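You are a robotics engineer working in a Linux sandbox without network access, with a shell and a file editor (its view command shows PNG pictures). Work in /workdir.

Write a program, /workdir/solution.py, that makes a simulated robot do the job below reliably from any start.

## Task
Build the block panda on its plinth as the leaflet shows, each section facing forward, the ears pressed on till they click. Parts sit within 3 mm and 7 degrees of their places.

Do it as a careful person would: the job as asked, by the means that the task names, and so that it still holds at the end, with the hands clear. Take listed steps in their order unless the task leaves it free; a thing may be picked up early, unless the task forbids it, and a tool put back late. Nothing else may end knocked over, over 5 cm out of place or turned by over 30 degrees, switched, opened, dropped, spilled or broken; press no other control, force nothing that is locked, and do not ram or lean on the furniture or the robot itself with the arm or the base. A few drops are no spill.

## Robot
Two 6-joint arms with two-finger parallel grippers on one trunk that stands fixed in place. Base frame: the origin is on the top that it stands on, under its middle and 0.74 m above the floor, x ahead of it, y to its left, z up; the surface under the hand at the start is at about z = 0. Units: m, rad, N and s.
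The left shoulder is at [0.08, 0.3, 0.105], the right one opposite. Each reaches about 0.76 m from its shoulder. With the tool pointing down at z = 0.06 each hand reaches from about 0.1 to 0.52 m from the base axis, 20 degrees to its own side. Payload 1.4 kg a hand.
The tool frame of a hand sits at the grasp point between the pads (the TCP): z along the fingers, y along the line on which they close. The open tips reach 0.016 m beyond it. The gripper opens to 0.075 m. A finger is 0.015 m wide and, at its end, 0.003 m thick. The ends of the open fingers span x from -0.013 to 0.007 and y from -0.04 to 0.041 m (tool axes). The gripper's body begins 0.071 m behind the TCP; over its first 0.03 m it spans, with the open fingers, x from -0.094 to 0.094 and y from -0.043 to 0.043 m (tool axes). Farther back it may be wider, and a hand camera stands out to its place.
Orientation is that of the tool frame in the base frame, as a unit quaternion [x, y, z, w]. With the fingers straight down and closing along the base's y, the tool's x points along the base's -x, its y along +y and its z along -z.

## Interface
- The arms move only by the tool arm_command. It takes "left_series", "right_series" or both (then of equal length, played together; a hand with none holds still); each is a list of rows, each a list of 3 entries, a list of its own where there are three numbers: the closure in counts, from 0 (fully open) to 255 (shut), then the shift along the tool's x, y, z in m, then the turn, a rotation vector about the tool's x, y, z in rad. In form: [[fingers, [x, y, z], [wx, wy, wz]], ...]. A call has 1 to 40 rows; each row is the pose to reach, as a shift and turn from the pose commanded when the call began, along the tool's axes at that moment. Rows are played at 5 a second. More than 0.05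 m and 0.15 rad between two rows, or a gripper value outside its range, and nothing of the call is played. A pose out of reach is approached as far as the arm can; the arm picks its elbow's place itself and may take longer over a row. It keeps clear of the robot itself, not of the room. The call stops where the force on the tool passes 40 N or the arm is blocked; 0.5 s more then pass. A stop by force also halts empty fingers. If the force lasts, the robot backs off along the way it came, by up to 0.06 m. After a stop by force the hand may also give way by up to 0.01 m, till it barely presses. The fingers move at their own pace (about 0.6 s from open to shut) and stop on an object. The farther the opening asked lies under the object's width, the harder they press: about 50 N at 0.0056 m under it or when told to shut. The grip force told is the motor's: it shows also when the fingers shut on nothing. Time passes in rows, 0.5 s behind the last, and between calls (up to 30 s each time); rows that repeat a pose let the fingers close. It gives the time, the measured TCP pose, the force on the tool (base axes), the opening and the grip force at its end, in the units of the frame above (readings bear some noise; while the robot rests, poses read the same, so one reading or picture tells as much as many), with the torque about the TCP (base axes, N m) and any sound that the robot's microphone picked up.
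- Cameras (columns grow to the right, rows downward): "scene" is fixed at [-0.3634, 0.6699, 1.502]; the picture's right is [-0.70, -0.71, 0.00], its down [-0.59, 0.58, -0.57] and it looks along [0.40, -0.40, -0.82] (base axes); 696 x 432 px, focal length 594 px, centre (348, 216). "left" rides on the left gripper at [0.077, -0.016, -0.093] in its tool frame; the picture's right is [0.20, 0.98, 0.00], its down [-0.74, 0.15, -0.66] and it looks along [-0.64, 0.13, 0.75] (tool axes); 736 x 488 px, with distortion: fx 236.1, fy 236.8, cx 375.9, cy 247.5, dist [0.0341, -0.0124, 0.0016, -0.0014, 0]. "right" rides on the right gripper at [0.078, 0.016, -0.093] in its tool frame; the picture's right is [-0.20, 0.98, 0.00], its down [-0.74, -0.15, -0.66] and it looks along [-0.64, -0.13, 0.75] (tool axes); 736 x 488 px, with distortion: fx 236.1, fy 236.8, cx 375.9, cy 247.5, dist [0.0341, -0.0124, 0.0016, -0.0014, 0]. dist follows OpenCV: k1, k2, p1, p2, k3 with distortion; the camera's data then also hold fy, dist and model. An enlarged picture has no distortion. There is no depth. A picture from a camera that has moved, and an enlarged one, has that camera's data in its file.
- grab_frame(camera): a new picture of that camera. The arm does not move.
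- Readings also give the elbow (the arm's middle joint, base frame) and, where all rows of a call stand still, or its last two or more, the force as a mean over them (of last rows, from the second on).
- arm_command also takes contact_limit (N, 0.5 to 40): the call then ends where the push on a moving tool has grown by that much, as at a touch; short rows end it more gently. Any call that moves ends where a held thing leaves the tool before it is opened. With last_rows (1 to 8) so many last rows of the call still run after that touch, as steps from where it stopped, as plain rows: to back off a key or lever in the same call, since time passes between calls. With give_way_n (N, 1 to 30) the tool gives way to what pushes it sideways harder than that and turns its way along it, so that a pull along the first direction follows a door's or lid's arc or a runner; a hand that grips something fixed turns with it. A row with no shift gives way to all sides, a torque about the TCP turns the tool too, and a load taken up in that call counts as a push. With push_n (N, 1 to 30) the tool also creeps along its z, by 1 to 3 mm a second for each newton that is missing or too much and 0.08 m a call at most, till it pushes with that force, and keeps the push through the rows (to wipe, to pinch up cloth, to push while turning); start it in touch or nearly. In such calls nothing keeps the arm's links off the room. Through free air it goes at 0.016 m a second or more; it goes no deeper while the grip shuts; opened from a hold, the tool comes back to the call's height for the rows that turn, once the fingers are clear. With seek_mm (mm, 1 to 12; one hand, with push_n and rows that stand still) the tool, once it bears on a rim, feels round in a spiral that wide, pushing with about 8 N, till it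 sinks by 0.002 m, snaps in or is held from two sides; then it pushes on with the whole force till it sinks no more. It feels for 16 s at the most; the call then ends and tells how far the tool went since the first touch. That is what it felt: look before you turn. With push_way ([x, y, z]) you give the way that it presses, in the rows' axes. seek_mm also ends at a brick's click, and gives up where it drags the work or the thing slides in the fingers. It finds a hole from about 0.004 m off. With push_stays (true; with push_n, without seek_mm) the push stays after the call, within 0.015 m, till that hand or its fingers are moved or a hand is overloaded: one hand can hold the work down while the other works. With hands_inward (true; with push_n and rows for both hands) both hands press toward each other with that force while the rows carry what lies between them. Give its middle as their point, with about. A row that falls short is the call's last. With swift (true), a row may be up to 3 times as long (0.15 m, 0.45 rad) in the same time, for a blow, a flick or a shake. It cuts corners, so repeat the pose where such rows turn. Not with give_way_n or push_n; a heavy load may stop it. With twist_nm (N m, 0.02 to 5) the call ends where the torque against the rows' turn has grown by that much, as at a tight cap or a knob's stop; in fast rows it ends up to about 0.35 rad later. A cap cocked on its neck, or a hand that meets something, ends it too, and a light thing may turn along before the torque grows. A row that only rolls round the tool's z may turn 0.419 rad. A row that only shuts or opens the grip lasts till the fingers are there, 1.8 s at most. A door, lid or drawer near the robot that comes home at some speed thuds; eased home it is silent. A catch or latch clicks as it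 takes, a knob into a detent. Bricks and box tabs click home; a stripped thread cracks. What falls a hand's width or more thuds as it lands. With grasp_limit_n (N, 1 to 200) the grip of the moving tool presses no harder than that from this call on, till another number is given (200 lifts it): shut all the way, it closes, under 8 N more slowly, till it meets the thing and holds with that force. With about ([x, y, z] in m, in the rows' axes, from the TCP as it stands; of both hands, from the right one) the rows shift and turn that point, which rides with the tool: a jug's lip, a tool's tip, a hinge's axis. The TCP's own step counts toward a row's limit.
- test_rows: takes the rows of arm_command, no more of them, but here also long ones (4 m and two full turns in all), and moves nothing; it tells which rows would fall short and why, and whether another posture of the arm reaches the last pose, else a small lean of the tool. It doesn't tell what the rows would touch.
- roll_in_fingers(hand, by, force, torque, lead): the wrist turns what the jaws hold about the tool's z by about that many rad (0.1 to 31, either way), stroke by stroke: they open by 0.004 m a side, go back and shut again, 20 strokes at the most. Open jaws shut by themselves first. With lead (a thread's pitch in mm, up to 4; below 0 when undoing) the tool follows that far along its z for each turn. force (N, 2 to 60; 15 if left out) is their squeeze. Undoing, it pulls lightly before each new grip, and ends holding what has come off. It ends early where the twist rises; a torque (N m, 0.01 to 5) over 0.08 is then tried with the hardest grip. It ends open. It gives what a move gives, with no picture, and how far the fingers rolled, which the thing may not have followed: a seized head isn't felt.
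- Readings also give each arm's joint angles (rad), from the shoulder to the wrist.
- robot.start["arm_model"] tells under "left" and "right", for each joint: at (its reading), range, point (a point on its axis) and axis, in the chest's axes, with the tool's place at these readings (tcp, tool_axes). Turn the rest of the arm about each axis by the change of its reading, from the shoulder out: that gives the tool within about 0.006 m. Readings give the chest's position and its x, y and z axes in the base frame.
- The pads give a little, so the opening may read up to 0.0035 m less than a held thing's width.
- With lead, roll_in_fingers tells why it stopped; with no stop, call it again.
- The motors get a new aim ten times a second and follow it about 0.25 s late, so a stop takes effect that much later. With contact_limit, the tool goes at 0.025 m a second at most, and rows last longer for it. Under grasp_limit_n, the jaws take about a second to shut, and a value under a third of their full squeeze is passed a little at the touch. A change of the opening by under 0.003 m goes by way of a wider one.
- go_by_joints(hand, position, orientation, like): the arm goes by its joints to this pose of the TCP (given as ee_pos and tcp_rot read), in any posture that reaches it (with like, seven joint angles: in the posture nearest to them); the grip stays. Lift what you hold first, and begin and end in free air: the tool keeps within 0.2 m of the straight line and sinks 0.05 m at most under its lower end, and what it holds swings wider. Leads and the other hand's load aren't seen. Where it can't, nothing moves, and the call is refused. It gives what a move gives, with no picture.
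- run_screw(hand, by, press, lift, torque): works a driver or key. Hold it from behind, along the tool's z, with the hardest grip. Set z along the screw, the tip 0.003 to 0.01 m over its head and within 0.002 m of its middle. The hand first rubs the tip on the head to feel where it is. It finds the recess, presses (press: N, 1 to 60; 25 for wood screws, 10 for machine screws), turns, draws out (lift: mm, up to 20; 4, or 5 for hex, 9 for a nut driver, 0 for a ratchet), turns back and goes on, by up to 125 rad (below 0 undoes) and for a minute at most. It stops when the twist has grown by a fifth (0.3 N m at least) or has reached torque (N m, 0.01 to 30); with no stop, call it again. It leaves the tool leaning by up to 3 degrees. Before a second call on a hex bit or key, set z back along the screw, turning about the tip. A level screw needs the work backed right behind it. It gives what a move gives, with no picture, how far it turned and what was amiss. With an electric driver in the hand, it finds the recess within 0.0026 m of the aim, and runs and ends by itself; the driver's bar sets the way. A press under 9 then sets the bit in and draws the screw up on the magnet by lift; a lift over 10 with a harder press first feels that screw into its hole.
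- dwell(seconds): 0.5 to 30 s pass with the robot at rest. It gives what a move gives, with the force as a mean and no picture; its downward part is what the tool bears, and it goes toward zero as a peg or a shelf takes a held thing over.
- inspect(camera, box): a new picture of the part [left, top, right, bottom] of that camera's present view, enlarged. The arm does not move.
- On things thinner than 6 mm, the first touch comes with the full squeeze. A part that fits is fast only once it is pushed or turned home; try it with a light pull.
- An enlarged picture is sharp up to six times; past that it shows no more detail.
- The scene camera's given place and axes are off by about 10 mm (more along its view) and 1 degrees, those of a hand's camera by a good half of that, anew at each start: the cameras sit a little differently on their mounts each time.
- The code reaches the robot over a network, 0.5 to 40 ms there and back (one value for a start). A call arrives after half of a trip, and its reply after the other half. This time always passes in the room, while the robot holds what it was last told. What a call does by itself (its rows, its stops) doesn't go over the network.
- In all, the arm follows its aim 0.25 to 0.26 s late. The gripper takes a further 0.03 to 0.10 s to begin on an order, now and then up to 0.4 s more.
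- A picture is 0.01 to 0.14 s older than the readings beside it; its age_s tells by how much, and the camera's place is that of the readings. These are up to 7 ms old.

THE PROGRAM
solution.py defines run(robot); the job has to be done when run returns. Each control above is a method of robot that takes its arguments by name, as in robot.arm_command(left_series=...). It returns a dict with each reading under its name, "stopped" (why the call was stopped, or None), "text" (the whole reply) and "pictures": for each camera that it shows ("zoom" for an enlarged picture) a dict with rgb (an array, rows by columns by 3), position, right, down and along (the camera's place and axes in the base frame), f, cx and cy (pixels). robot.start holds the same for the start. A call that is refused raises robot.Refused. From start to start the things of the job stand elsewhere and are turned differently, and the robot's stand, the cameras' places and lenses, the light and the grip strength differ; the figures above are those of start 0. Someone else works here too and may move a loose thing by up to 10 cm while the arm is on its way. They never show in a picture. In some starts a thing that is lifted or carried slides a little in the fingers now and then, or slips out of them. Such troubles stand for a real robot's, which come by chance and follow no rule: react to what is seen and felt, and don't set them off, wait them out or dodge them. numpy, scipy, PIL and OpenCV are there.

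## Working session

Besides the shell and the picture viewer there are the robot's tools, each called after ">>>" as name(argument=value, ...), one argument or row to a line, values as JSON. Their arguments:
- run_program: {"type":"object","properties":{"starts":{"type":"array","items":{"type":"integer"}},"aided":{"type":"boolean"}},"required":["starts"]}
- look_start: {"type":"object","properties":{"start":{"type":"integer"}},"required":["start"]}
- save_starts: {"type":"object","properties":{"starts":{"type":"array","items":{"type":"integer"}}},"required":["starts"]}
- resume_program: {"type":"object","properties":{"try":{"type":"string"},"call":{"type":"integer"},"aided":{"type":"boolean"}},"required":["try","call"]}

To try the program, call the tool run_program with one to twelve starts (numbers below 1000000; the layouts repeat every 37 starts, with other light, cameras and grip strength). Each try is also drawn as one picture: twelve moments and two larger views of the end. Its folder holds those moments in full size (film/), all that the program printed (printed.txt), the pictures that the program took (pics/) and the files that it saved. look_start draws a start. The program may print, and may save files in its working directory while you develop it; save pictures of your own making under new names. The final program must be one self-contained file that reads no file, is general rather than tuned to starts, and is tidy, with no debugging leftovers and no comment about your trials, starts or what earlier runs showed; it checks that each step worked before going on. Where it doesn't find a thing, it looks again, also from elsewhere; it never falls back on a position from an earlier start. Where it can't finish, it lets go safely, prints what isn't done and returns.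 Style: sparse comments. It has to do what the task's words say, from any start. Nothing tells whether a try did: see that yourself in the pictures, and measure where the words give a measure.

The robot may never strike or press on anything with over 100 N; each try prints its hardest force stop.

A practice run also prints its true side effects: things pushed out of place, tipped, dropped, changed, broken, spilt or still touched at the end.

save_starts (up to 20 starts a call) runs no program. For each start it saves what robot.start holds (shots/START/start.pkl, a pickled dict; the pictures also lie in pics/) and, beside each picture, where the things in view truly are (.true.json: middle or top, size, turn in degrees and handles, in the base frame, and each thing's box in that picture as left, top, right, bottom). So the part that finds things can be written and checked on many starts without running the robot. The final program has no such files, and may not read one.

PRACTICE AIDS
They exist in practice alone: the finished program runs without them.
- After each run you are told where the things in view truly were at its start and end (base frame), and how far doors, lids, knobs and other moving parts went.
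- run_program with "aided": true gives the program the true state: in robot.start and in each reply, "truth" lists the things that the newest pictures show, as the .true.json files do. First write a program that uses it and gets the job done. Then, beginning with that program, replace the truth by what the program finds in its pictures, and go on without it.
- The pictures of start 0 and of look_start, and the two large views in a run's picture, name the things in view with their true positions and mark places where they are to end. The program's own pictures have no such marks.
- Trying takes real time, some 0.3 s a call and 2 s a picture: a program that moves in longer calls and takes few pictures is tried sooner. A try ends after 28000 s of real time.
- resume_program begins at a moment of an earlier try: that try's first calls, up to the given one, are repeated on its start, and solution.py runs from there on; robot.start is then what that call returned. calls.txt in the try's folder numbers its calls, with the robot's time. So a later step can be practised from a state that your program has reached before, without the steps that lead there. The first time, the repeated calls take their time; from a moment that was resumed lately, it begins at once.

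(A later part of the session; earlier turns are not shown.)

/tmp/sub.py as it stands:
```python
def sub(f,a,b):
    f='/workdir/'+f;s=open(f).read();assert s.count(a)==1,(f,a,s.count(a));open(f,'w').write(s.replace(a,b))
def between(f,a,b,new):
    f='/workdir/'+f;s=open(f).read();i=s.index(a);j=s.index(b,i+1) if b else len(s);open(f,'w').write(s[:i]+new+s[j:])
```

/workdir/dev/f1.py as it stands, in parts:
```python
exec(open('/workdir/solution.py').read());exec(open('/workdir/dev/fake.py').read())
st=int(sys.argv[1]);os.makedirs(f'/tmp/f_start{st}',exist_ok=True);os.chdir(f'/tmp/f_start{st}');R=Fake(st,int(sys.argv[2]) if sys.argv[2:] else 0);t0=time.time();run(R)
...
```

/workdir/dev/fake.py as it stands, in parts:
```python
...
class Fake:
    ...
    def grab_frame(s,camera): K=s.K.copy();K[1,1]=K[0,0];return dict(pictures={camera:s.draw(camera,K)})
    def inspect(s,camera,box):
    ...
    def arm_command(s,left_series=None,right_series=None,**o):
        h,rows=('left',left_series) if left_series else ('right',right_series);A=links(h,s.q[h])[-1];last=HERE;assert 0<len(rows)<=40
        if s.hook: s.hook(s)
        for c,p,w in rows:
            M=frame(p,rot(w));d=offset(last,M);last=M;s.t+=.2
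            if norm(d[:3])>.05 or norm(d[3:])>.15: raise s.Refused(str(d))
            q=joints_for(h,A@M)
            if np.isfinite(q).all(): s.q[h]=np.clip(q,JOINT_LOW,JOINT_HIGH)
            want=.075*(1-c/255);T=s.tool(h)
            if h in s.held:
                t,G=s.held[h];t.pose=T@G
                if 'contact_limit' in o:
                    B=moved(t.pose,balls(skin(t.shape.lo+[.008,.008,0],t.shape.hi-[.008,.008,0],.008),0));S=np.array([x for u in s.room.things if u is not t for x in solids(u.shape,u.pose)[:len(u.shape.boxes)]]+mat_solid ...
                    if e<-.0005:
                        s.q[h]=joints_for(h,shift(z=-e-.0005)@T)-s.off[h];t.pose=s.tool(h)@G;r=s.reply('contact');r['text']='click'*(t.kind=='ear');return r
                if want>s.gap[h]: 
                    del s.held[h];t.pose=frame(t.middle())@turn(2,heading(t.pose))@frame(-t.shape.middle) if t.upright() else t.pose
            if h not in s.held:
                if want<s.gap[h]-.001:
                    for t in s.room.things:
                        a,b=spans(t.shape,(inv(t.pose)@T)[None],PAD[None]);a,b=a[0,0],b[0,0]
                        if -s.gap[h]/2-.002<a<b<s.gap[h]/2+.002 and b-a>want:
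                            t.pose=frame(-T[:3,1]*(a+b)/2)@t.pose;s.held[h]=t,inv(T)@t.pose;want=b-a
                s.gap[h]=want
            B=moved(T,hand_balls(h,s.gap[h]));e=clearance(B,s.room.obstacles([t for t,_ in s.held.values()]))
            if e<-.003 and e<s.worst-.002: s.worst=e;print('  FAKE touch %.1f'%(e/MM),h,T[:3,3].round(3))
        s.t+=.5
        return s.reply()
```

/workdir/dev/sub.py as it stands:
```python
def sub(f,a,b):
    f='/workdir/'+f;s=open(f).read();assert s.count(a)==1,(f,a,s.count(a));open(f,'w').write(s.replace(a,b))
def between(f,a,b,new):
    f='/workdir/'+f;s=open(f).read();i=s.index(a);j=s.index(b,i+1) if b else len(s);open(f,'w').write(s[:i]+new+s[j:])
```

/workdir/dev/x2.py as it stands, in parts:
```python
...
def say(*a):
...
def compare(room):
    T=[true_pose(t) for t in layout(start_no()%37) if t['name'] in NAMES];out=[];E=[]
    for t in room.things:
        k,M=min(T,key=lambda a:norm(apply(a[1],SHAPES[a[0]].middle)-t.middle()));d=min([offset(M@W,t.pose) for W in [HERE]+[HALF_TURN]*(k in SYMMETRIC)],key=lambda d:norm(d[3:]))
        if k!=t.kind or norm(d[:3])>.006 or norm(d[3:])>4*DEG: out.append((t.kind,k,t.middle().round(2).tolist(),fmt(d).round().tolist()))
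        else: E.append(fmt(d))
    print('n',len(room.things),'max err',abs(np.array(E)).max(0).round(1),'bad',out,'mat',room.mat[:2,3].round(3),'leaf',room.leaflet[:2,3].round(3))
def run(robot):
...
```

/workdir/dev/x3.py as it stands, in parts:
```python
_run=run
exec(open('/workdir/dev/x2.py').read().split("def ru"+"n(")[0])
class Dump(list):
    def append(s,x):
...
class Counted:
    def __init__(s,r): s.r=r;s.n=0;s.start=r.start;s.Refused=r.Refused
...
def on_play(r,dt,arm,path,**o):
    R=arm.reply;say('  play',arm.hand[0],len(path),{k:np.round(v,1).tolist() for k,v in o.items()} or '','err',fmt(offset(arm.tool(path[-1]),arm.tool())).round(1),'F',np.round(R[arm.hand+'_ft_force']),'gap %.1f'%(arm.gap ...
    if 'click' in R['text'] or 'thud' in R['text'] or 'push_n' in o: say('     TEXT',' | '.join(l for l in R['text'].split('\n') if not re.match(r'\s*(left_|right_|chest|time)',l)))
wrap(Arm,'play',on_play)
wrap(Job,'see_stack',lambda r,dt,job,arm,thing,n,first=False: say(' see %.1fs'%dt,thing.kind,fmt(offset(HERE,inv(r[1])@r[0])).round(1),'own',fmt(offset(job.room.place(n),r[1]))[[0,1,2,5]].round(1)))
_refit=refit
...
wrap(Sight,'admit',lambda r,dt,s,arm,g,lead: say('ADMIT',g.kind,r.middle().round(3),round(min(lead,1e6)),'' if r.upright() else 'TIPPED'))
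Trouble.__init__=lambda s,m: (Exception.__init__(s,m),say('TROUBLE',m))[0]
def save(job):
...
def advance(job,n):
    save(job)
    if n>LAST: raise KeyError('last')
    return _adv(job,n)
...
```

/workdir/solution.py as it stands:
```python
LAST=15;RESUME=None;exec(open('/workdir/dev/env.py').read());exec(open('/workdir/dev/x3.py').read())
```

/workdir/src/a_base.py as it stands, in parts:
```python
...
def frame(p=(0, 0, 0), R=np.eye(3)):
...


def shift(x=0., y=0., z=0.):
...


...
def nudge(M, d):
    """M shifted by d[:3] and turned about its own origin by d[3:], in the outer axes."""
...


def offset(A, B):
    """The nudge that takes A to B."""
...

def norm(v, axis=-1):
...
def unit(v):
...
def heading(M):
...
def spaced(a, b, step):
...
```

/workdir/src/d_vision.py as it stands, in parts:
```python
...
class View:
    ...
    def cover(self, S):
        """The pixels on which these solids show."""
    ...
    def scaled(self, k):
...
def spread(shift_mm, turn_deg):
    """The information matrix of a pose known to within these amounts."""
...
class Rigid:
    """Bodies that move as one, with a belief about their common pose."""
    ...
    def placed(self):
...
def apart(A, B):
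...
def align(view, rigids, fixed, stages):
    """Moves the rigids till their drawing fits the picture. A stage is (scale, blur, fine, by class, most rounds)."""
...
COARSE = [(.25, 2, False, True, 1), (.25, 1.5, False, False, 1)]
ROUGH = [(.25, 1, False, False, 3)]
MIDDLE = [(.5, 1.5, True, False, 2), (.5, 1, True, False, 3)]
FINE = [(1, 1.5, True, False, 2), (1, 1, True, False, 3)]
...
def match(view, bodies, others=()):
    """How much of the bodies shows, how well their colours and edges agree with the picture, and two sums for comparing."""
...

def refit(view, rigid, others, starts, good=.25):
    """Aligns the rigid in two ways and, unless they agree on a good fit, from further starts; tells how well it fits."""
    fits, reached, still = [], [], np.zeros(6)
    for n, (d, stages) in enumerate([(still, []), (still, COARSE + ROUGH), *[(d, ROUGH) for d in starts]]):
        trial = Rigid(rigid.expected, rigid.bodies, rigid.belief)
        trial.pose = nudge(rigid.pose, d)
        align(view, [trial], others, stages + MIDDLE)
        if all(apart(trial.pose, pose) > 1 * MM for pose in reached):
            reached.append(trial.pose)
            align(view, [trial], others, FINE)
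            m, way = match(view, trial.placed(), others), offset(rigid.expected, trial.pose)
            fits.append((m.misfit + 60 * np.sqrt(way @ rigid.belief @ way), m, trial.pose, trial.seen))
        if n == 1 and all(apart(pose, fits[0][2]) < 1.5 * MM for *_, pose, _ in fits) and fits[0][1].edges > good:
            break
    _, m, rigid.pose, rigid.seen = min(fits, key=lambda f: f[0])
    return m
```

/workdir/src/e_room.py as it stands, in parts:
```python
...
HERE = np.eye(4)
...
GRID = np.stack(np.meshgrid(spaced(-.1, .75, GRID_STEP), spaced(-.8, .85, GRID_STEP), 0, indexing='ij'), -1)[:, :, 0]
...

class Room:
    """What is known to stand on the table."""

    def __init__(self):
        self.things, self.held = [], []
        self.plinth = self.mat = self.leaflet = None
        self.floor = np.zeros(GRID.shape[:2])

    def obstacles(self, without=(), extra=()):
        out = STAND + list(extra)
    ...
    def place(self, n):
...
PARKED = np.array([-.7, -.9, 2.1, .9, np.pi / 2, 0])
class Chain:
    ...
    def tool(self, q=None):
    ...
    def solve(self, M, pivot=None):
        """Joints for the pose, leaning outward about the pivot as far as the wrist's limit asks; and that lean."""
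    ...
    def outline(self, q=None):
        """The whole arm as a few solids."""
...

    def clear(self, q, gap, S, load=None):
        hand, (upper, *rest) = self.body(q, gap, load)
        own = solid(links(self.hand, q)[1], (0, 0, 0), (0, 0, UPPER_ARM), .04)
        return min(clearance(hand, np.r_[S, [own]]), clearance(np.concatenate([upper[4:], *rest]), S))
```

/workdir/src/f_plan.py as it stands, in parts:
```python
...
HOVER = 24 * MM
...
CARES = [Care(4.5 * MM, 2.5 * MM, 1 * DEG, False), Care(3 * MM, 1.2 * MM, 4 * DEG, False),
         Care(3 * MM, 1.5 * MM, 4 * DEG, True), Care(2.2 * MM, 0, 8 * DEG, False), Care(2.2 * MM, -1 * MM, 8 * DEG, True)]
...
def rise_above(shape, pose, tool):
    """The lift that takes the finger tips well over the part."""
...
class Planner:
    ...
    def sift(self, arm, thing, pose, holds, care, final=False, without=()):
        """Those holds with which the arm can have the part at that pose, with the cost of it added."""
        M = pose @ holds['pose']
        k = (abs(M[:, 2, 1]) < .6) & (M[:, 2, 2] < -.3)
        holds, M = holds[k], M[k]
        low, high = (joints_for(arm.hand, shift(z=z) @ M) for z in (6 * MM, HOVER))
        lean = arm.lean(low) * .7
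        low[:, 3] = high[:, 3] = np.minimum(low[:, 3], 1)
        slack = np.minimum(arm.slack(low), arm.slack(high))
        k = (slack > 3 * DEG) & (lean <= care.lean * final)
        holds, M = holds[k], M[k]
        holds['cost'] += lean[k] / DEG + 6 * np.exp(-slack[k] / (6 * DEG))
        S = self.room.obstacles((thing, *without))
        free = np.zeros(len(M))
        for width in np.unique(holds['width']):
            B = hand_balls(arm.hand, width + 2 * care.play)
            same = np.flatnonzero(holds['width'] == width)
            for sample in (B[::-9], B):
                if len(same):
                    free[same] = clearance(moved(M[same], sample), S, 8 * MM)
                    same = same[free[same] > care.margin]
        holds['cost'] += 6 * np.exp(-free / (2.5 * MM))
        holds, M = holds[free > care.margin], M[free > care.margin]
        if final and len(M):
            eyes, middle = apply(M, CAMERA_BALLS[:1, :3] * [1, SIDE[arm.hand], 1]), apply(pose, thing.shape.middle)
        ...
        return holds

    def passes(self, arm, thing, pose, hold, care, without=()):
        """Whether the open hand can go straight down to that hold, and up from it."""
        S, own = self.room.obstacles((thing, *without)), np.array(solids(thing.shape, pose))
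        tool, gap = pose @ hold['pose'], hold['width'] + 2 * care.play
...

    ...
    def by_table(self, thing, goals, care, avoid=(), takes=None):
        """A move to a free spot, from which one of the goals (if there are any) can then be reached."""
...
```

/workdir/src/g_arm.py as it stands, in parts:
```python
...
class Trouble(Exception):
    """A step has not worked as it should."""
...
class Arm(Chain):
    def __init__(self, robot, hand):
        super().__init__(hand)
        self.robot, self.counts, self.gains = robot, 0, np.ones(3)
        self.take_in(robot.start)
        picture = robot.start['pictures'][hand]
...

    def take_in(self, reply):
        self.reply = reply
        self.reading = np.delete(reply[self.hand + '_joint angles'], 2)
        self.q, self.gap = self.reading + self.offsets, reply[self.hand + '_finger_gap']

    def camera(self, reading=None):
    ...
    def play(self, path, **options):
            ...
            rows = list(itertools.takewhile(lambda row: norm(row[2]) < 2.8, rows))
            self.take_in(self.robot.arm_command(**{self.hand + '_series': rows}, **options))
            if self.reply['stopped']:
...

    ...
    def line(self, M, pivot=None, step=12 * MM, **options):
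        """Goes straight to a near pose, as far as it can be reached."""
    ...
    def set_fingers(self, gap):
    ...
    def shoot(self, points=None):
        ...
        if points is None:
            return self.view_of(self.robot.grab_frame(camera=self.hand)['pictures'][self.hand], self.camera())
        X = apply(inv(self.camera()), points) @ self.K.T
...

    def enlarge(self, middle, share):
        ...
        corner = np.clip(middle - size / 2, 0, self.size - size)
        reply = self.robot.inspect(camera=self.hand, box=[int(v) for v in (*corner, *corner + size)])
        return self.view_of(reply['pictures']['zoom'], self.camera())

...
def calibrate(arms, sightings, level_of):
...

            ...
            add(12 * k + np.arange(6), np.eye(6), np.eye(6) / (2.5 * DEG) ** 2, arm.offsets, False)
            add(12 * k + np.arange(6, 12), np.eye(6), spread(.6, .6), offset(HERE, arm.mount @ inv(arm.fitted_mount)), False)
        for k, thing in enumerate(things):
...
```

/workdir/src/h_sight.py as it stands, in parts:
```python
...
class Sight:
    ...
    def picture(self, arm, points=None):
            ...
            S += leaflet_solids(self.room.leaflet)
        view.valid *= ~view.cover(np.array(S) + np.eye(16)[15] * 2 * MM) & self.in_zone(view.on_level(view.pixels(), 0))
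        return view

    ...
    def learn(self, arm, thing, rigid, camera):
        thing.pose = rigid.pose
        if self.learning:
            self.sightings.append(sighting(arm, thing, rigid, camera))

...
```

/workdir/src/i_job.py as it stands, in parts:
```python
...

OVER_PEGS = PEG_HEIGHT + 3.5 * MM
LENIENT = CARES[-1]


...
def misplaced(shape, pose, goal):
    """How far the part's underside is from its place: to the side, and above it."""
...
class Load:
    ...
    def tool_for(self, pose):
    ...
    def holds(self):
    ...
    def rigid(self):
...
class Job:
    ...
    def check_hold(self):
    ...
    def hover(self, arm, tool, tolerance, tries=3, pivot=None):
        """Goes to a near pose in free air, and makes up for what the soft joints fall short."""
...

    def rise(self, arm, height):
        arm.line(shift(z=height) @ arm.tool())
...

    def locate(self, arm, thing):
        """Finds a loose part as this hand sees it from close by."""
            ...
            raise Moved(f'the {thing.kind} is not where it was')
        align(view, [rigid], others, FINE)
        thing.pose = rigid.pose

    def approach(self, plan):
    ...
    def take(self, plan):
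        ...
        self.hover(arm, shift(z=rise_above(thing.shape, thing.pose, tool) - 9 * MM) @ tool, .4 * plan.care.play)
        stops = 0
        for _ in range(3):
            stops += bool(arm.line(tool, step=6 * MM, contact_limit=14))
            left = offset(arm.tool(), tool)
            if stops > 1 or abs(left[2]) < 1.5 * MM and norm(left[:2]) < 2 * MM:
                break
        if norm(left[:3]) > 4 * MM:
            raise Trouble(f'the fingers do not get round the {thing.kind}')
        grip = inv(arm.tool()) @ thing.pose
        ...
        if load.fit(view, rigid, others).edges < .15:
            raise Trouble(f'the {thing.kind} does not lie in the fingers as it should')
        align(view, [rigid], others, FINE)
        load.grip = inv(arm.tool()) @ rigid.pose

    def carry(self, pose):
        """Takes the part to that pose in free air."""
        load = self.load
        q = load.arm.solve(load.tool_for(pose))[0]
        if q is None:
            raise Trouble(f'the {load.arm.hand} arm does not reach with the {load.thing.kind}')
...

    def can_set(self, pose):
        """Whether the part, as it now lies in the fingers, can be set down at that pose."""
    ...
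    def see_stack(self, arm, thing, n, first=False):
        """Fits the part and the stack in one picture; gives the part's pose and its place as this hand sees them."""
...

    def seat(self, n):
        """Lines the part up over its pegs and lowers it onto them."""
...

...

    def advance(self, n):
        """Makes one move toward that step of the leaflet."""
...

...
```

View /workdir/runs/015_start1/film/09_1155s.png

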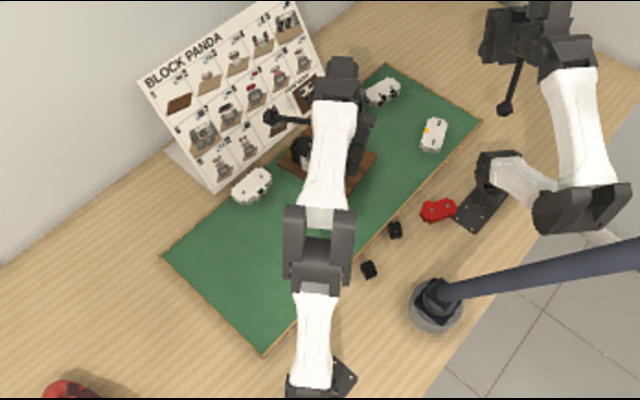

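```bash
cd /workdir; cat > /tmp/e.py <<'EOF'
exec(open('/workdir/dev/sub.py').read())
between('src/d_vision.py','def refit(',None,'''def refit(view, rigid, others, starts, good=.22):
    """Aligns the rigid in two ways and, unless they agree on a good fit, from further starts; tells how well it fits."""
    def fit_of(trial):
        return match(view.scaled(.5), trial.placed(), others)

    def cost(trial):
        way = offset(rigid.pose, trial.pose)
        return match(view, trial.placed(), others).misfit + 60 * np.sqrt(way @ rigid.belief @ way)

    fits, reached, still = [], [], np.zeros(6)
    for n, (d, stages) in enumerate([(still, []), (still, COARSE + ROUGH), *[(d, ROUGH) for d in starts]]):
        trial = Rigid(rigid.pose, rigid.bodies, rigid.belief)
        trial.pose = nudge(rigid.pose, d)
        align(view, [trial], others, stages + MIDDLE)
        if all(apart(trial.pose, pose) > 1 * MM for pose in reached):
            reached.append(trial.pose)
            align(view, [trial], others, FINE)
            fits += [trial] * all(apart(trial.pose, other.pose) > 1.2 * MM for other in fits)
        if n == 1 and len(fits) == 1 and fit_of(fits[0]).edges > good:
            break
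    best = min(fits, key=cost) if len(fits) > 1 else fits[0]
    rigid.pose, rigid.seen = best.pose, best.seen
    return fit_of(best)
''')
sub('src/e_room.py','''class Room:
''','''def widened(S, margin):
    return np.array(S) + np.eye(16)[15] * margin


class Room:
''')
sub('src/e_room.py','''    def clear(self, q, gap, S, load=None):''','''    def surroundings(self, room, without=()):
        """The obstacles, with the other arm at its rest."""
        return room.obstacles(without, widened(self.other.outline(PARKED), .015))

    def clear(self, q, gap, S, load=None):''')
sub('src/f_plan.py','S = self.room.obstacles((thing, *without))\n','S = arm.surroundings(self.room, (thing, *without))\n')
sub('src/f_plan.py','S, own = self.room.obstacles((thing, *without)),','S, own = arm.surroundings(self.room, (thing, *without)),')
sub('src/h_sight.py','view.cover(np.array(S) + np.eye(16)[15] * 2 * MM)','view.cover(widened(S, 2 * MM))')
sub('src/g_arm.py','spread(.6, .6), offset(HERE, arm.mount','spread(.15, .5), offset(HERE, arm.mount')
sub('src/g_arm.py','''        self.robot, self.counts, self.gains = robot, 0, np.ones(3)
''','''        self.robot, self.counts, self.gains, self.clicked = robot, 0, np.ones(3), False
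''')
sub('src/g_arm.py','''    def take_in(self, reply):
        self.reply = reply
''','''    def call(self, control, **arguments):
        try:
            reply = getattr(self.robot, control)(**arguments)
        except self.robot.Refused as refusal:
            raise Trouble(f'the robot refused a call ({refusal})') from refusal
        self.clicked |= any(sound in str(reply.get('heard')) for sound in ('snap', 'click'))
        return reply

    def take_in(self, reply):
        self.reply = reply
''')
sub('src/g_arm.py',"self.robot.arm_command(**{self.hand + '_series': rows}, **options)","self.call('arm_command', **{self.hand + '_series': rows}, **options)")
sub('src/g_arm.py',"self.robot.grab_frame(camera=self.hand)","self.call('grab_frame', camera=self.hand)")
sub('src/g_arm.py',"self.robot.inspect(camera=self.hand,","self.call('inspect', camera=self.hand,")
f='src/i_job.py'
sub(f,'''OVER_PEGS = PEG_HEIGHT + 3.5 * MM
LENIENT = CARES[-1]
''','''OVER_PEGS = PEG_HEIGHT + 4.5 * MM
# Where to aim on each try at the pegs: toward the camera, and across that.
AIMS = np.array([[0, 0], [0, 0], [1.6, 0], [-1.6, 0], [0, 1.4], [0, -1.4]]) * MM
''')
sub(f,'''        align(view, [rigid], others, FINE)
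        thing.pose = rigid.pose
''','''        thing.pose = rigid.pose
''')
sub(f,'''        stops = 0
        for _ in range(3):
            stops += bool(arm.line(tool, step=6 * MM, contact_limit=14))
            left = offset(arm.tool(), tool)
            if stops > 1 or abs(left[2]) < 1.5 * MM and norm(left[:2]) < 2 * MM:
                break
        if norm(left[:3]) > 4 * MM:
''','''        if self.lower(arm, tool, 14, 1.5 * MM) > 4 * MM:
''')
sub(f,'''    def rise(self, arm, height):''','''    def lower(self, arm, tool, force, tolerance):
        """Goes down to a pose, giving up at the second touch; tells how far from it the tool has ended."""
        stops = 0
        for _ in range(3):
            stops += bool(arm.line(tool, step=6 * MM, contact_limit=force))
            left = offset(arm.tool(), tool)
            if stops > 1 or abs(left[2]) < tolerance and norm(left[:2]) < 1.4 * tolerance:
                break
        return norm(left[:3])

    def rise(self, arm, height):''')
sub(f,'''            raise Trouble(f'the {thing.kind} does not lie in the fingers as it should')
        align(view, [rigid], others, FINE)
        load.grip = inv(arm.tool()) @ rigid.pose
''','''            raise Trouble(f'the {thing.kind} does not lie in the fingers as it should')
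''')
sub(f,'''        load = self.load
        return self.planner.passes(load.arm, load.thing, pose, load.holds()[0], LENIENT)
''','''        arm = self.load.arm
        q, lean = arm.solve(self.load.tool_for(pose))
        return q is not None and lean < 9 * DEG and arm.clear(q, arm.gap + 3 * MM, arm.surroundings(self.room)) > -1.5 * MM
''')
between(f,'    def seat(self, n):','    def advance(','''    def line_up(self, n, goal, aim):
        """Brings the part over its pegs; gives the place that it is over."""
        arm, thing = self.load.arm, self.load.thing
        toward = unit((arm.camera()[:3, 3] - goal[:3, 3]) * [1, 1, 0])
        aside = frame(aim[0] * toward + aim[1] * np.cross([0, 0, 1], toward))
        for _ in range(4):
            if not self.can_set(goal):
                raise Trouble(f'the {thing.kind} has slid too far in the fingers')
            self.hover(arm, self.load.tool_for(aside @ goal @ shift(z=OVER_PEGS)), 1 * MM, 2, goal[:3, 3])
            pose, goal = self.see_stack(arm, thing, n)
            if misplaced(thing.shape, pose, aside @ goal)[0] < 1.4 * MM:
                break
        return aside @ goal

    def press_home(self, arm):
        """Presses down, harder step by step, till a click is heard; then eases off."""
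        depth = 0
        while not arm.clicked and depth < 9 * MM:
            arm.line(shift(z=-3 * MM) @ arm.tool())
            depth += 3 * MM
        if depth:
            arm.line(shift(z=.8 * depth) @ arm.tool())

    def seat(self, n):
        """Lowers the part onto its pegs; an ear must click."""
        load = self.load
        arm, thing, clicks = load.arm, load.thing, load.thing.kind == 'ear'
        arm.clicked, goal = False, self.see_stack(arm, thing, n, True)[1]
        for aim in AIMS:
            goal = self.line_up(n, goal, aim)
            arm.line(load.tool_for(goal @ shift(z=-3 * MM)), goal[:3, 3], 3 * MM, contact_limit=12)
            self.check_hold()
            if clicks and arm.clicked:
                return
            pose, goal = self.see_stack(arm, thing, n)
            aside, height = misplaced(thing.shape, pose, goal)
            if aside < 4 * MM and height < (6 if clicks else 4.2) * MM:
                if clicks:
                    self.press_home(arm)
                if arm.clicked or not clicks:
                    return
            self.rise(arm, max(OVER_PEGS - height, 4 * MM))
        raise Trouble(f'the {thing.kind} does not go onto its pegs')

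    def put_on(self, goal, n):
        load, room = self.load, self.room
        arm, thing = load.arm, load.thing
        if abs(heading(inv(room.place(n)) @ goal)) > 1.5:
            load.grip = load.grip @ HALF_TURN
        self.carry(room.place(n) @ frame(STEPS[n].aside + [0, 0, HOVER]))
        try:
            self.seat(n)
        except Trouble:
            if not (thing.kind == 'ear' and arm.clicked):
                raise
        if thing.kind == 'ear':
            thing.step = n
            return self.let_go(room.place(n))
        self.let_go(room.place(n))
        room.things.remove(thing)
        try:
            thing.pose, goal = self.see_stack(arm, thing, n)
        finally:
            room.things.append(thing)
        aside, height = misplaced(thing.shape, thing.pose, goal)
        if aside > 4.5 * MM or height > 5.5 * MM:
            raise Trouble(f'the {thing.kind} does not sit in its place')
        thing.step, thing.pose = n, room.place(n)

    def let_go(self, pose):
        load, self.load = self.load, None
        arm, thing, S = load.arm, load.thing, self.room.obstacles()
        gaps = arm.gap + spaced(2 * load.play + 1.5 * MM, 5 * MM, 2 * MM)
        thing.pose = pose
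        self.room.held.remove(thing)
        self.room.things.append(thing)
        arm.set_fingers(next((gap for gap in gaps if arm.clear(arm.q, gap, S) > 0), gaps[-1]))
        self.rise(arm, rise_above(thing.shape, pose, arm.tool()))

    def put_down(self, goal=None):
        """Stands the part on the table: at the goal if that can be done, else wherever it can."""
        load = self.load
        arm, thing = load.arm, load.thing
        if goal is None or not self.can_set(goal):
            thing.pose = load.pose()
            plans = (self.planner.by_table(thing, [], care, takes={arm: load.holds()}) for care in CARES)
            plan = next(filter(None, plans), None)
            if plan is None:
                raise Trouble(f'there is no place to set the {thing.kind} down')
            goal = plan.goal
        self.carry(shift(z=HOVER) @ goal)
        self.hover(arm, load.tool_for(shift(z=10 * MM) @ goal), 2 * MM)
        short = self.lower(arm, load.tool_for(shift(z=-4 * MM) @ goal), 8, 7 * MM)
        self.check_hold()
        if short > 11 * MM:
            self.room.floor[norm(GRID - goal[:3, 3]) < .06] = 0
            raise Trouble(f'something is in the way of the {thing.kind}')
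        self.let_go(load.pose())
        self.locate(arm, thing)

''')
sub('dev/x2.py','norm(d[:3])>.006 or norm(d[3:])>4*DEG','norm(d[:3])>.02 or norm(d[3:])>6*DEG')
sub('dev/x2.py',",'mat',room.mat[:2,3].round(3),'leaf',room.leaflet[:2,3].round(3))",")")
sub('dev/fake.py',"r['text']='click'*(t.kind=='ear');return r","r.update({'heard':'snap'} if t.kind=='ear' else {});return r")
sub('dev/x3.py',"""    if 'click' in R['text'] or 'thud' in R['text'] or 'push_n' in o: say('     TEXT',' | '.join(l for l in R['text'].split('\\n') if not re.match(r'\\s*(left_|right_|chest|time)',l)))
""","")
sub('dev/x3.py',"if k not in KEYS and 'allow' not in k and 'mean f' not in k}","if k not in KEYS and 'allow' not in k and 'mean f' not in k and 'stopped' not in k}")
EOF
python /tmp/e.py; (time python dev/f1.py 0) 2>&1 | tail -12 > /tmp/o0 & python dev/f1.py 2 2>&1 | tail -12; wait; cat /tmp/o0
```

```text
n 16 max err [1.1 2.2 0.8 0.5 0.5 0.6] bad []
survey views 17 real 64
The panda is built.
real 212 calls 364
[array([ 0.3, -0.3,  1.3,  0.2, -1.1,  0.7]), array([ 2.6,  1.9, -1.4, -2.5, -1.2,  0.1])] 420.8999999999882 364 211.5284686088562
n 16 max err [0.5 0.9 0.8 0.1 0.1 0.3] bad []
survey views 15 real 58
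The panda is built.
real 209 calls 376
[array([ 0.3, -0.3,  1.3,  0.2, -1.1,  0.7]), array([ 2.6,  1.9, -1.4, -2.5, -1.2,  0.1])] 449.5999999999869 376 209.23123359680176

real	3m29.748s
user	3m23.912s
sys	0m4.022s
```

```bash
cd /workdir; cat > /tmp/e.py <<'EOF'
exec(open('/workdir/dev/sub.py').read())
sub('dev/x3.py',"Trouble.__init__=lambda s,m: (Exception.__init__(s,m),say('TROUBLE',m))[0]","NT=[]\nTrouble.__init__=lambda s,m: (Exception.__init__(s,m),say('TROUBLE',m),NT.append(m))[0]")
sub('dev/x3.py',"if n>LAST: raise","if n>LAST or len(NT)>9: raise")
EOF
python /tmp/e.py
```

```text
(no output)
```

>>> run_program(
  starts=[0,1],
)

```text
start 0: the program ran to its end; ended at 744 s after 407 calls; force stops 0; side effects: none; picture: runs/016_start0/film.png
truly, at the start (base frame, m): weighted plinth middle [0.354, 0.019, 0.022], turned 14.0 degrees; hip section middle [0.101, 0.097, 0.017], turned -96.0 degrees; belly section middle [0.345, -0.139, 0.029], turned -12.0 degrees; panda arm middle [0.267, 0.282, 0.036], turned 93.0 degrees; panda leg middle [0.565, 0.295, 0.014], turned -108.0 degrees; panda foot middle [0.244, 0.171, 0.021], turned 111.0 degrees; panda arm middle [0.535, -0.269, 0.027], turned 33.0 degrees; panda leg middle [0.277, -0.214, 0.023], turned -73.0 degrees; panda foot middle [0.165, -0.28, 0.012], turned -6.0 degrees; shoulder section middle [0.424, 0.271, 0.026], turned 83.0 degrees; panda scarf middle [0.251, -0.345, 0.023], turned 21.0 degrees; snout section middle [0.35, 0.32, 0.026], turned -90.0 degrees; eye section middle [0.443, -0.246, 0.026], turned -173.0 degrees; head top middle [0.345, -0.31, 0.023], turned -90.0 degrees; panda ear middle [0.168, 0.201, 0.012], turned -175.0 degrees; panda ear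 middle [0.417, -0.35, 0.021], turned 179.0 degrees
truly, at the end (base frame, m): weighted plinth middle [0.354, 0.019, 0.022], turned 14.0 degrees; hip section middle [0.346, 0.055, 0.042], turned 14.0 degrees; belly section middle [0.347, 0.05, 0.069], turned 14.0 degrees; panda arm middle [0.401, 0.06, 0.052], turned 14.0 degrees; panda foot middle [0.341, -0.025, 0.055], turned 14.0 degrees; panda arm middle [0.294, 0.033, 0.052], turned 14.0 degrees; panda leg middle [0.337, -0.009, 0.039], turned 13.0 degrees; panda foot middle [0.385, -0.013, 0.055], turned 14.0 degrees; shoulder section middle [0.347, 0.054, 0.096], turned 14.0 degrees; panda scarf middle [0.348, 0.051, 0.117], turned 15.0 degrees; snout section middle [0.35, 0.047, 0.138], turned 15.0 degrees; eye section middle [0.349, 0.051, 0.162], turned 15.0 degrees; head top middle [0.349, 0.051, 0.183], turned 15.0 degrees; panda ear middle [0.379, 0.063, 0.199], turned -165.0 degrees; panda ear middle [0.317, 0.047, 0.199], turned -165.0 degrees; red t-shirt middle [0.315, 0.699, 0.024], its own corners (two of the hem, then the upper outer ends) [[0.345, 0.706, 0.001], [0.323, 0.718, 0.001], [0.266, 0.675, 0.001], [0.331, 0.779, 0.007]], the middle of its top edge [0.316, 0.638, 0.01], 23% lying open
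n 16 max err [11.3  6.3  1.5  0.5  0.5  1.4] bad []
survey views 14 real 171
Step 9: the fingers do not get round the foot.
The panda is built.
real 1263 calls 407

start 1: the program ran to its end; ended at 841 s after 443 calls; force stops 0; side effects: none; picture: runs/016_start1/film.png
truly, at the start (base frame, m): weighted plinth middle [0.396, -0.127, 0.023], turned 9.0 degrees; hip section middle [0.312, 0.35, 0.017], turned -146.0 degrees; belly section middle [0.44, -0.27, 0.029], turned -90.0 degrees; panda arm middle [0.354, 0.074, 0.036], turned 101.0 degrees; panda leg middle [0.228, -0.03, 0.023], turned -10.0 degrees; panda foot middle [0.084, 0.092, 0.012], turned 13.0 degrees; panda arm middle [0.244, -0.451, 0.036], turned -46.0 degrees; panda leg middle [0.237, -0.116, 0.023], turned -28.0 degrees; panda foot middle [0.288, -0.246, 0.021], turned 150.0 degrees; shoulder section middle [0.395, 0.225, 0.026], turned 87.0 degrees; panda scarf middle [0.125, -0.195, 0.014], turned 63.0 degrees; snout section middle [0.471, 0.047, 0.026], turned -89.0 degrees; eye section middle [0.433, -0.384, 0.026], turned -100.0 degrees; head top middle [0.251, -0.359, 0.023], turned 112.0 degrees; panda ear middle [0.149, 0.023, 0.012], turned 155.0 degrees; panda ear middle [0.164, -0.088, 0.012], turned 141.0 degrees
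truly, at the end (base frame, m): weighted plinth middle [0.396, -0.127, 0.023], turned 8.0 degrees; hip section middle [0.391, -0.091, 0.042], turned -172.0 degrees; belly section middle [0.392, -0.095, 0.069], turned 9.0 degrees; panda arm middle [0.447, -0.091, 0.053], turned 8.0 degrees; panda leg middle [0.377, -0.152, 0.04], turned 8.0 degrees; panda foot middle [0.379, -0.167, 0.057], turned 9.0 degrees; panda arm middle [0.338, -0.107, 0.053], turned 8.0 degrees; panda foot middle [0.426, -0.161, 0.057], turned 8.0 degrees; shoulder section middle [0.392, -0.09, 0.096], turned -171.0 degrees; panda scarf middle [0.393, -0.093, 0.117], turned 9.0 degrees; snout section middle [0.394, -0.096, 0.138], turned 9.0 degrees; eye section middle [0.394, -0.092, 0.162], turned 8.0 degrees; head top middle [0.395, -0.091, 0.183], turned 7.0 degrees; panda ear middle [0.363, -0.091, 0.2], turned 6.0 degrees; panda ear middle [0.426, -0.083, 0.2], turned 7.0 degrees; red t-shirt middle [0.315, 0.599, 0.024], its own corners (two of the hem, then the upper outer ends) [[0.345, 0.606, 0.001], [0.323, 0.618, 0.001], [0.266, 0.575, 0.001], [0.331, 0.679, 0.007]], the middle of its top edge [0.316, 0.538, 0.01], 23% lying open
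n 16 max err [13.4  6.5  2.9  0.4  0.5  1.9] bad []
survey views 16 real 190
Step 3: a part has been moved.
Step 11: something is in the way of the scarf.
Step 11: something is in the way of the scarf.
Step 11: something is in the way of the scarf.
Step 11: something is in the way of the scarf.
Step 11: something is in the way of the scarf.
Step 11: something is in the way of the scarf.
Step 11: something is in the way of the scarf.
The panda is built.
real 1491 calls 443
```

```bash
cd /workdir; grep -B7 -A1 "TROUBLE something" runs/016_start1/detail.txt | grep -v refit | cut -c1-200 | head -50; grep -B8 -A3 "TROUBLE" runs/016_start0/detail.txt | cut -c1-200; grep -h "heard" runs/016*/detail.txt | cut -c1-200;  grep -B14 -A10 "TROUBLE a part" runs/016_start1/detail.txt | cut -c1-200
```

```text
 grip [ 3.28  0.43 -0.03 -0.33  3.47 -0.42]
  play l 12  err [-1.2  0.7  5.9 -0.3  0.6  0.1] F [ 2. -2.  0.] gap 47.3  
travel 4.4s left [ 0.1  -0.09  0.05] [-1.2  0.7  5.9 -0.3  0.6  0.1]
  play l 3 {'contact_limit': 20} err [-0.5  0.   1.4 -0.2  0.  -0.2] F [-2.  4. -1.] gap 47.3  
  play l 4 {'contact_limit': 8} err [-1.9 -1.9 13.3 -0.5  0.6 -0.2] F [ 0.  2. -0.] gap 47.3 STOP stopped in row 3 (left hand): the force on the tool changed by as much 
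  play l 4 {'contact_limit': 8} err [-2.2 -2.4 14.  -0.5  0.7 -0.2] F [ 1. -2.  1.] gap 47.3 STOP stopped in row 3 (left hand): the force on the tool changed by as much 
TROUBLE something is in the way of the scarf
  play l 3  err [ 0.3  0.  -0.1  0.  -0.1  0. ] F [ 0. -2.  1.] gap 47.3  
  play l 4  err [ 0.6  1.8 -2.2  0.4 -0.5 -0. ] F [ 0. -0. -2.] gap 47.3  
  play l 19  err [-1.1 -0.6  3.4  0.3 -0.4 -0. ] F [ 0. -0.  0.] gap 47.3  
travel 6.7s left [0.26 0.04 0.06] [-1.1 -0.6  3.4  0.3 -0.4 -0. ]
  play l 3 {'contact_limit': 20} err [ 0.8  0.4 -0.2  0.2 -0.1  0.4] F [ 0. -0.  2.] gap 47.3  
  play l 4 {'contact_limit': 8} err [ 0.9 -5.2 11.  -2.2  0.1 -0.3] F [ 0. -1.  0.] gap 47.3 STOP stopped in row 3 (left hand): the force on the tool changed by as much 
  play l 4 {'contact_limit': 8} err [ 1.2 -5.5 10.8 -2.3  0.1 -0.3] F [-0.  0.  0.] gap 47.3 STOP stopped in row 3 (left hand): the force on the tool changed by as much 
TROUBLE something is in the way of the scarf
  play l 3  err [0. 0. 0. 0. 0. 0.] F [-1.  1. -1.] gap 47.3  
  play l 4  err [-0.5  0.3 -1.   0.3  0.1 -0. ] F [-0.  0. -2.] gap 47.3  
  play l 19  err [-0.1 -0.1  1.6  0.1 -0.2 -0. ] F [-1. -0.  1.] gap 47.3  
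travel 5.4s left [0.32 0.02 0.06] [-0.1 -0.1  1.6  0.1 -0.2 -0. ]
  play l 3 {'contact_limit': 20} err [ 1.  -0.3 -0.3  0.2 -0.1  0.1] F [-1. -0.  0.] gap 47.3  
  play l 4 {'contact_limit': 8} err [ 2.5  0.9 12.1  0.  -0.4  0.2] F [-3.  3. -0.] gap 47.3 STOP stopped in row 3 (left hand): the force on the tool changed by as much 
  play l 4 {'contact_limit': 8} err [ 1.7  0.7 13.1  0.1 -0.4  0.1] F [-2.  2.  0.] gap 47.3 STOP stopped in row 2 (left hand): the force on the tool changed by as much 
TROUBLE something is in the way of the scarf
  play l 3  err [-0.4  0.5 -0.6  0.1  0.1 -0. ] F [-1.  0.  1.] gap 47.3  
  play l 4  err [ 0.3  0.1 -2.1 -0.   0.2  0.1] F [ 1. -2. -1.] gap 47.3  
  play l 24  err [-0.4 -0.6  1.1 -0.3  0.3 -0.2] F [-0.  0.  2.] gap 47.3  
travel 7.0s left [0.38 0.12 0.06] [-0.4 -0.6  1.1 -0.3  0.3 -0.2]
  play l 3 {'contact_limit': 20} err [-1.  -0.8 -0.1  0.1 -0.  -0.3] F [-1.  0.  1.] gap 47.3  
  play l 4 {'contact_limit': 8} err [-1.6 -1.  12.3 -0.2  0.3 -0.2] F [0. 0. 0.] gap 47.3 STOP stopped in row 3 (left hand): the force on the tool changed by as much 
  play l 4 {'contact_limit': 8} err [-0.8 -1.1 12.8 -0.5  0.4  0.1] F [-4.  2.  0.] gap 47.3 STOP stopped in row 2 (left hand): the force on the tool changed by as much 
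TROUBLE something is in the way of the scarf
  play l 3  err [ 0.1  0.1 -0.4  0.1 -0.2 -0. ] F [2. 0. 2.] gap 47.3  
  play l 4  err [ 0.2  0.3 -1.4  0.2  0.1  0. ] F [ 0.  1. -2.] gap 47.3  
  play l 20  err [-0.3  0.5 -0.3  0.3 -0.1 -0.2] F [-2.  2.  0.] gap 47.3  
travel 7.2s left [0.28 0.14 0.06] [-0.3  0.5 -0.3  0.3 -0.1 -0.2]
  play l 3 {'contact_limit': 20} err [ 0.5  0.2  1.2 -0.  -0.2  0.3] F [-0.  0.  0.] gap 47.3  
  play l 4 {'contact_limit': 8} err [ 1.8  0.2 11.1  0.2 -0.5  0.4] F [ 1. -1.  1.] gap 47.3 STOP stopped in row 3 (left hand): the force on the tool changed by as much 
  play l 3 {'contact_limit': 8} err [ 2.6  0.5 11.3  0.1 -0.7  0.2] F [-2.  0. -2.] gap 47.3 STOP stopped in row 2 (left hand): the force on the tool changed by as much 
TROUBLE something is in the way of the scarf
  play l 3  err [-0.   0.3 -0.2 -0.2  0.3 -0.1] F [-1.  0. -1.] gap 47.3  
  play l 4  err [-1.2 -1.2 -0.7 -0.2  0.4 -0.3] F [-1.  1. -1.] gap 47.3  
  play l 25  err [ 0.6  0.5  0.9  0.  -0.  -0. ] F [-0.  1.  0.] gap 47.3  
travel 5.8s left [0.36 0.22 0.06] [ 0.6  0.5  0.9  0.  -0.  -0. ]
  play l 3 {'contact_limit': 20} err [-1.   0.1 -0.3  0.1  0.2 -0. ] F [1. 2. 1.] gap 47.3  
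  play l 4 {'contact_limit': 8} err [-1.3 -0.4 12.4 -0.3  0.3  0.1] F [-1.  0. -0.] gap 47.3 STOP stopped in row 2 (left hand): the force on the tool changed by as much 
  play l 4 {'contact_limit': 8} err [-1.5 -0.4 11.9 -0.3  0.4  0.2] F [-4. -1. -2.] gap 47.3 STOP stopped in row 2 (left hand): the force on the tool changed by as much 
TROUBLE something is in the way of the scarf
  play l 3  err [ 1.2  0.8  0.1  0.3 -0.4  0. ] F [ 2.  0. -0.] gap 47.3  
  play l 4  err [-0.9 -1.1 -1.   0.   0.1 -0.1] F [-0. -0. -2.] gap 46.9  
  play l 20  err [ 1.   0.9  0.6 -0.2  0.1 -0.3] F [ 1. -1.  1.] gap 46.9  
travel 6.1s left [0.22 0.43 0.25] [ 1.  -1.1 -1.5 -0.2 -0.1 -0.3]
  play r 25  err [-0.6  1.2  1.1  0.  -0.1  0.2] F [ 1. -1.  1.] gap 41.2  
travel 9.9s right [ 0.16 -0.27  0.06] [-0.6  1.2  1.1  0.  -0.1  0.2]
  refit 141 0.2s foot [1.06 0.89 0.43] [-1.7 -1.5 -1.3  0.3  0.2  0.2]
  play r 2 {'contact_limit': 20} err [ 0.4  1.7  8.2 -0.4 -0.2 -0.2] F [-1. -0.  0.] gap 41.2  {'right hand out of reach, approached as far as the arm can': "row 1 (row 1: the arm would meet the robot
  play r 5 {'contact_limit': 14} err [-0.   1.3 23.4 -0.4 -0.1 -0.2] F [-1. -0.  0.] gap 41.2  {'right hand out of reach, approached as far as the arm can': "row 1 (row 1: the arm would meet the robot
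  play r 5 {'contact_limit': 14} err [-0.   1.3 23.4 -0.4 -0.1 -0.2] F [-1.  0.  0.] gap 41.2  {'right hand out of reach, approached as far as the arm can': "row 1 (row 1: the arm would meet the robot
  play r 5 {'contact_limit': 14} err [-0.   1.3 23.4 -0.4 -0.1 -0.2] F [-1. -0.  0.] gap 41.2  {'right hand out of reach, approached as far as the arm can': "row 1 (row 1: the arm would meet the robot
TROUBLE the fingers do not get round the foot
  play r 4  err [ 0.7 -1.4 -1.9  0.1 -0.1 -0.1] F [-1.  1. -0.] gap 41.2  
  play r 12  err [-0.6  1.3  0.2  0.1 -0.2  0. ] F [1. 2. 2.] gap 75.1  
travel 2.0s right [ 0.3  -0.03  0.18] [-0.6  1.3  0.2  0.1 -0.2  0. ]
  play r 8 {'contact_limit': 12} err [ 2.3  0.1  1.5  0.  -0.5 -0.2] F [-1. -4. -3.] gap 23.0  {'heard': 'snap'}
  play l 7 {'contact_limit': 12} err [ 0.   1.1  2.7 -0.2 -0.2  0.3] F [ 1. -1.  8.] gap 23.2  {'heard': 'snap'}
  play r 7 {'contact_limit': 12} err [ 0.9 -0.6  2.9  0.4 -0.5 -0.3] F [-2. -0.  1.] gap 23.1  {'heard': 'snap'}
  play r 7 {'contact_limit': 12} err [ 0.5 -0.9  2.4  0.2 -0.5 -0.4] F [1. 2. 5.] gap 23.1  {'heard': 'snap'}
  play l 3  err [-0.   0.1 -1.6 -0.2 -0.2 -0.1] F [ 1. -2.  0.] gap 50.4  
  play l 5  err [ 0.6 -0.9  1.7 -0.3 -0.2 -0. ] F [-2.  3. -2.] gap 50.4  
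  refit 64 0.5s plinth [0.84 0.99 0.36] [ 0.1  0.   0.4  0.5 -0.3 -0.4]
  refit 65 0.8s hip [1.04 0.99 0.41] [-0.2 -0.4  0.9  0.6 -0.4 -0.8]
 see 2.5s hip [-0.3 -0.4  0.5  0.  -0.1 -0.4] own [-0. -0.  0. -0.]
STATE call 86 built 2 t 155 131
PLAN 0.1s ('belly', 'right', True, 0, 48, 'tilt', 12, 13)
  play l 26  err [-1.  -1.9  2.8  0.3 -0.1  0.4] F [ 0. -2.  0.] gap 50.4  
travel 4.0s left [0.22 0.43 0.26] [-1.  -1.9  2.8  0.3 -0.1  0.4]
  play r 18  err [-1.1  2.   1.8  0.4 -0.3  0.3] F [-1.  1. -0.] gap 57.0  
travel 7.2s right [ 0.44 -0.27  0.08] [-1.1  2.   1.8  0.4 -0.3  0.3]
FORGET belly [ 0.4421 -0.2751  0.0236]
 guess 67 1.8s  [ 0.39 -0.27] [('belly', -37003, [1.0, 0.99, 0.44]), ('belly', -47558, [1.01, 0.91, 0.16])]
ADMIT belly [ 0.388 -0.261  0.022] 10555 
TROUBLE a part has been moved
STATE call 90 built 2 t 163 167
PLAN 0.1s ('belly', 'right', True, 0, 48, 'tilt', 6, 7)
  play r 7  err [-0.3 -0.8 -1.1 -0.4  0.4 -0. ] F [-2.  0. -0.] gap 57.0  
travel 2.5s right [ 0.39 -0.26  0.08] [-0.3 -0.8 -1.1 -0.4  0.4 -0. ]
  refit 69 0.3s belly [1.03 1.   0.41] [-0.2 -0.5 -0.3  0.  -0.2 -0.1]
  play r 2 {'contact_limit': 20} err [ 0.1 -0.8  0.3 -0.1 -0.1 -0.1] F [2. 0. 0.] gap 57.0  
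  play r 7 {'contact_limit': 14} err [ 0.9  0.6  0.1 -0.1 -0.3  0.1] F [-0. -1.  2.] gap 57.0  
  play r 3  err [-0.5 -0.  -0.  -0.1  0.1  0.1] F [-1. -0. -0.] gap 47.6  
  play r 4  err [-0.3 -0.3 -2.2 -0.   0.2 -0.1] F [ 0.  1. -2.] gap 47.6  
  refit 70 0.4s belly [0.98 1.   0.36] [ 1.   1.3  0.5  0.  -0.3  0.3]
```

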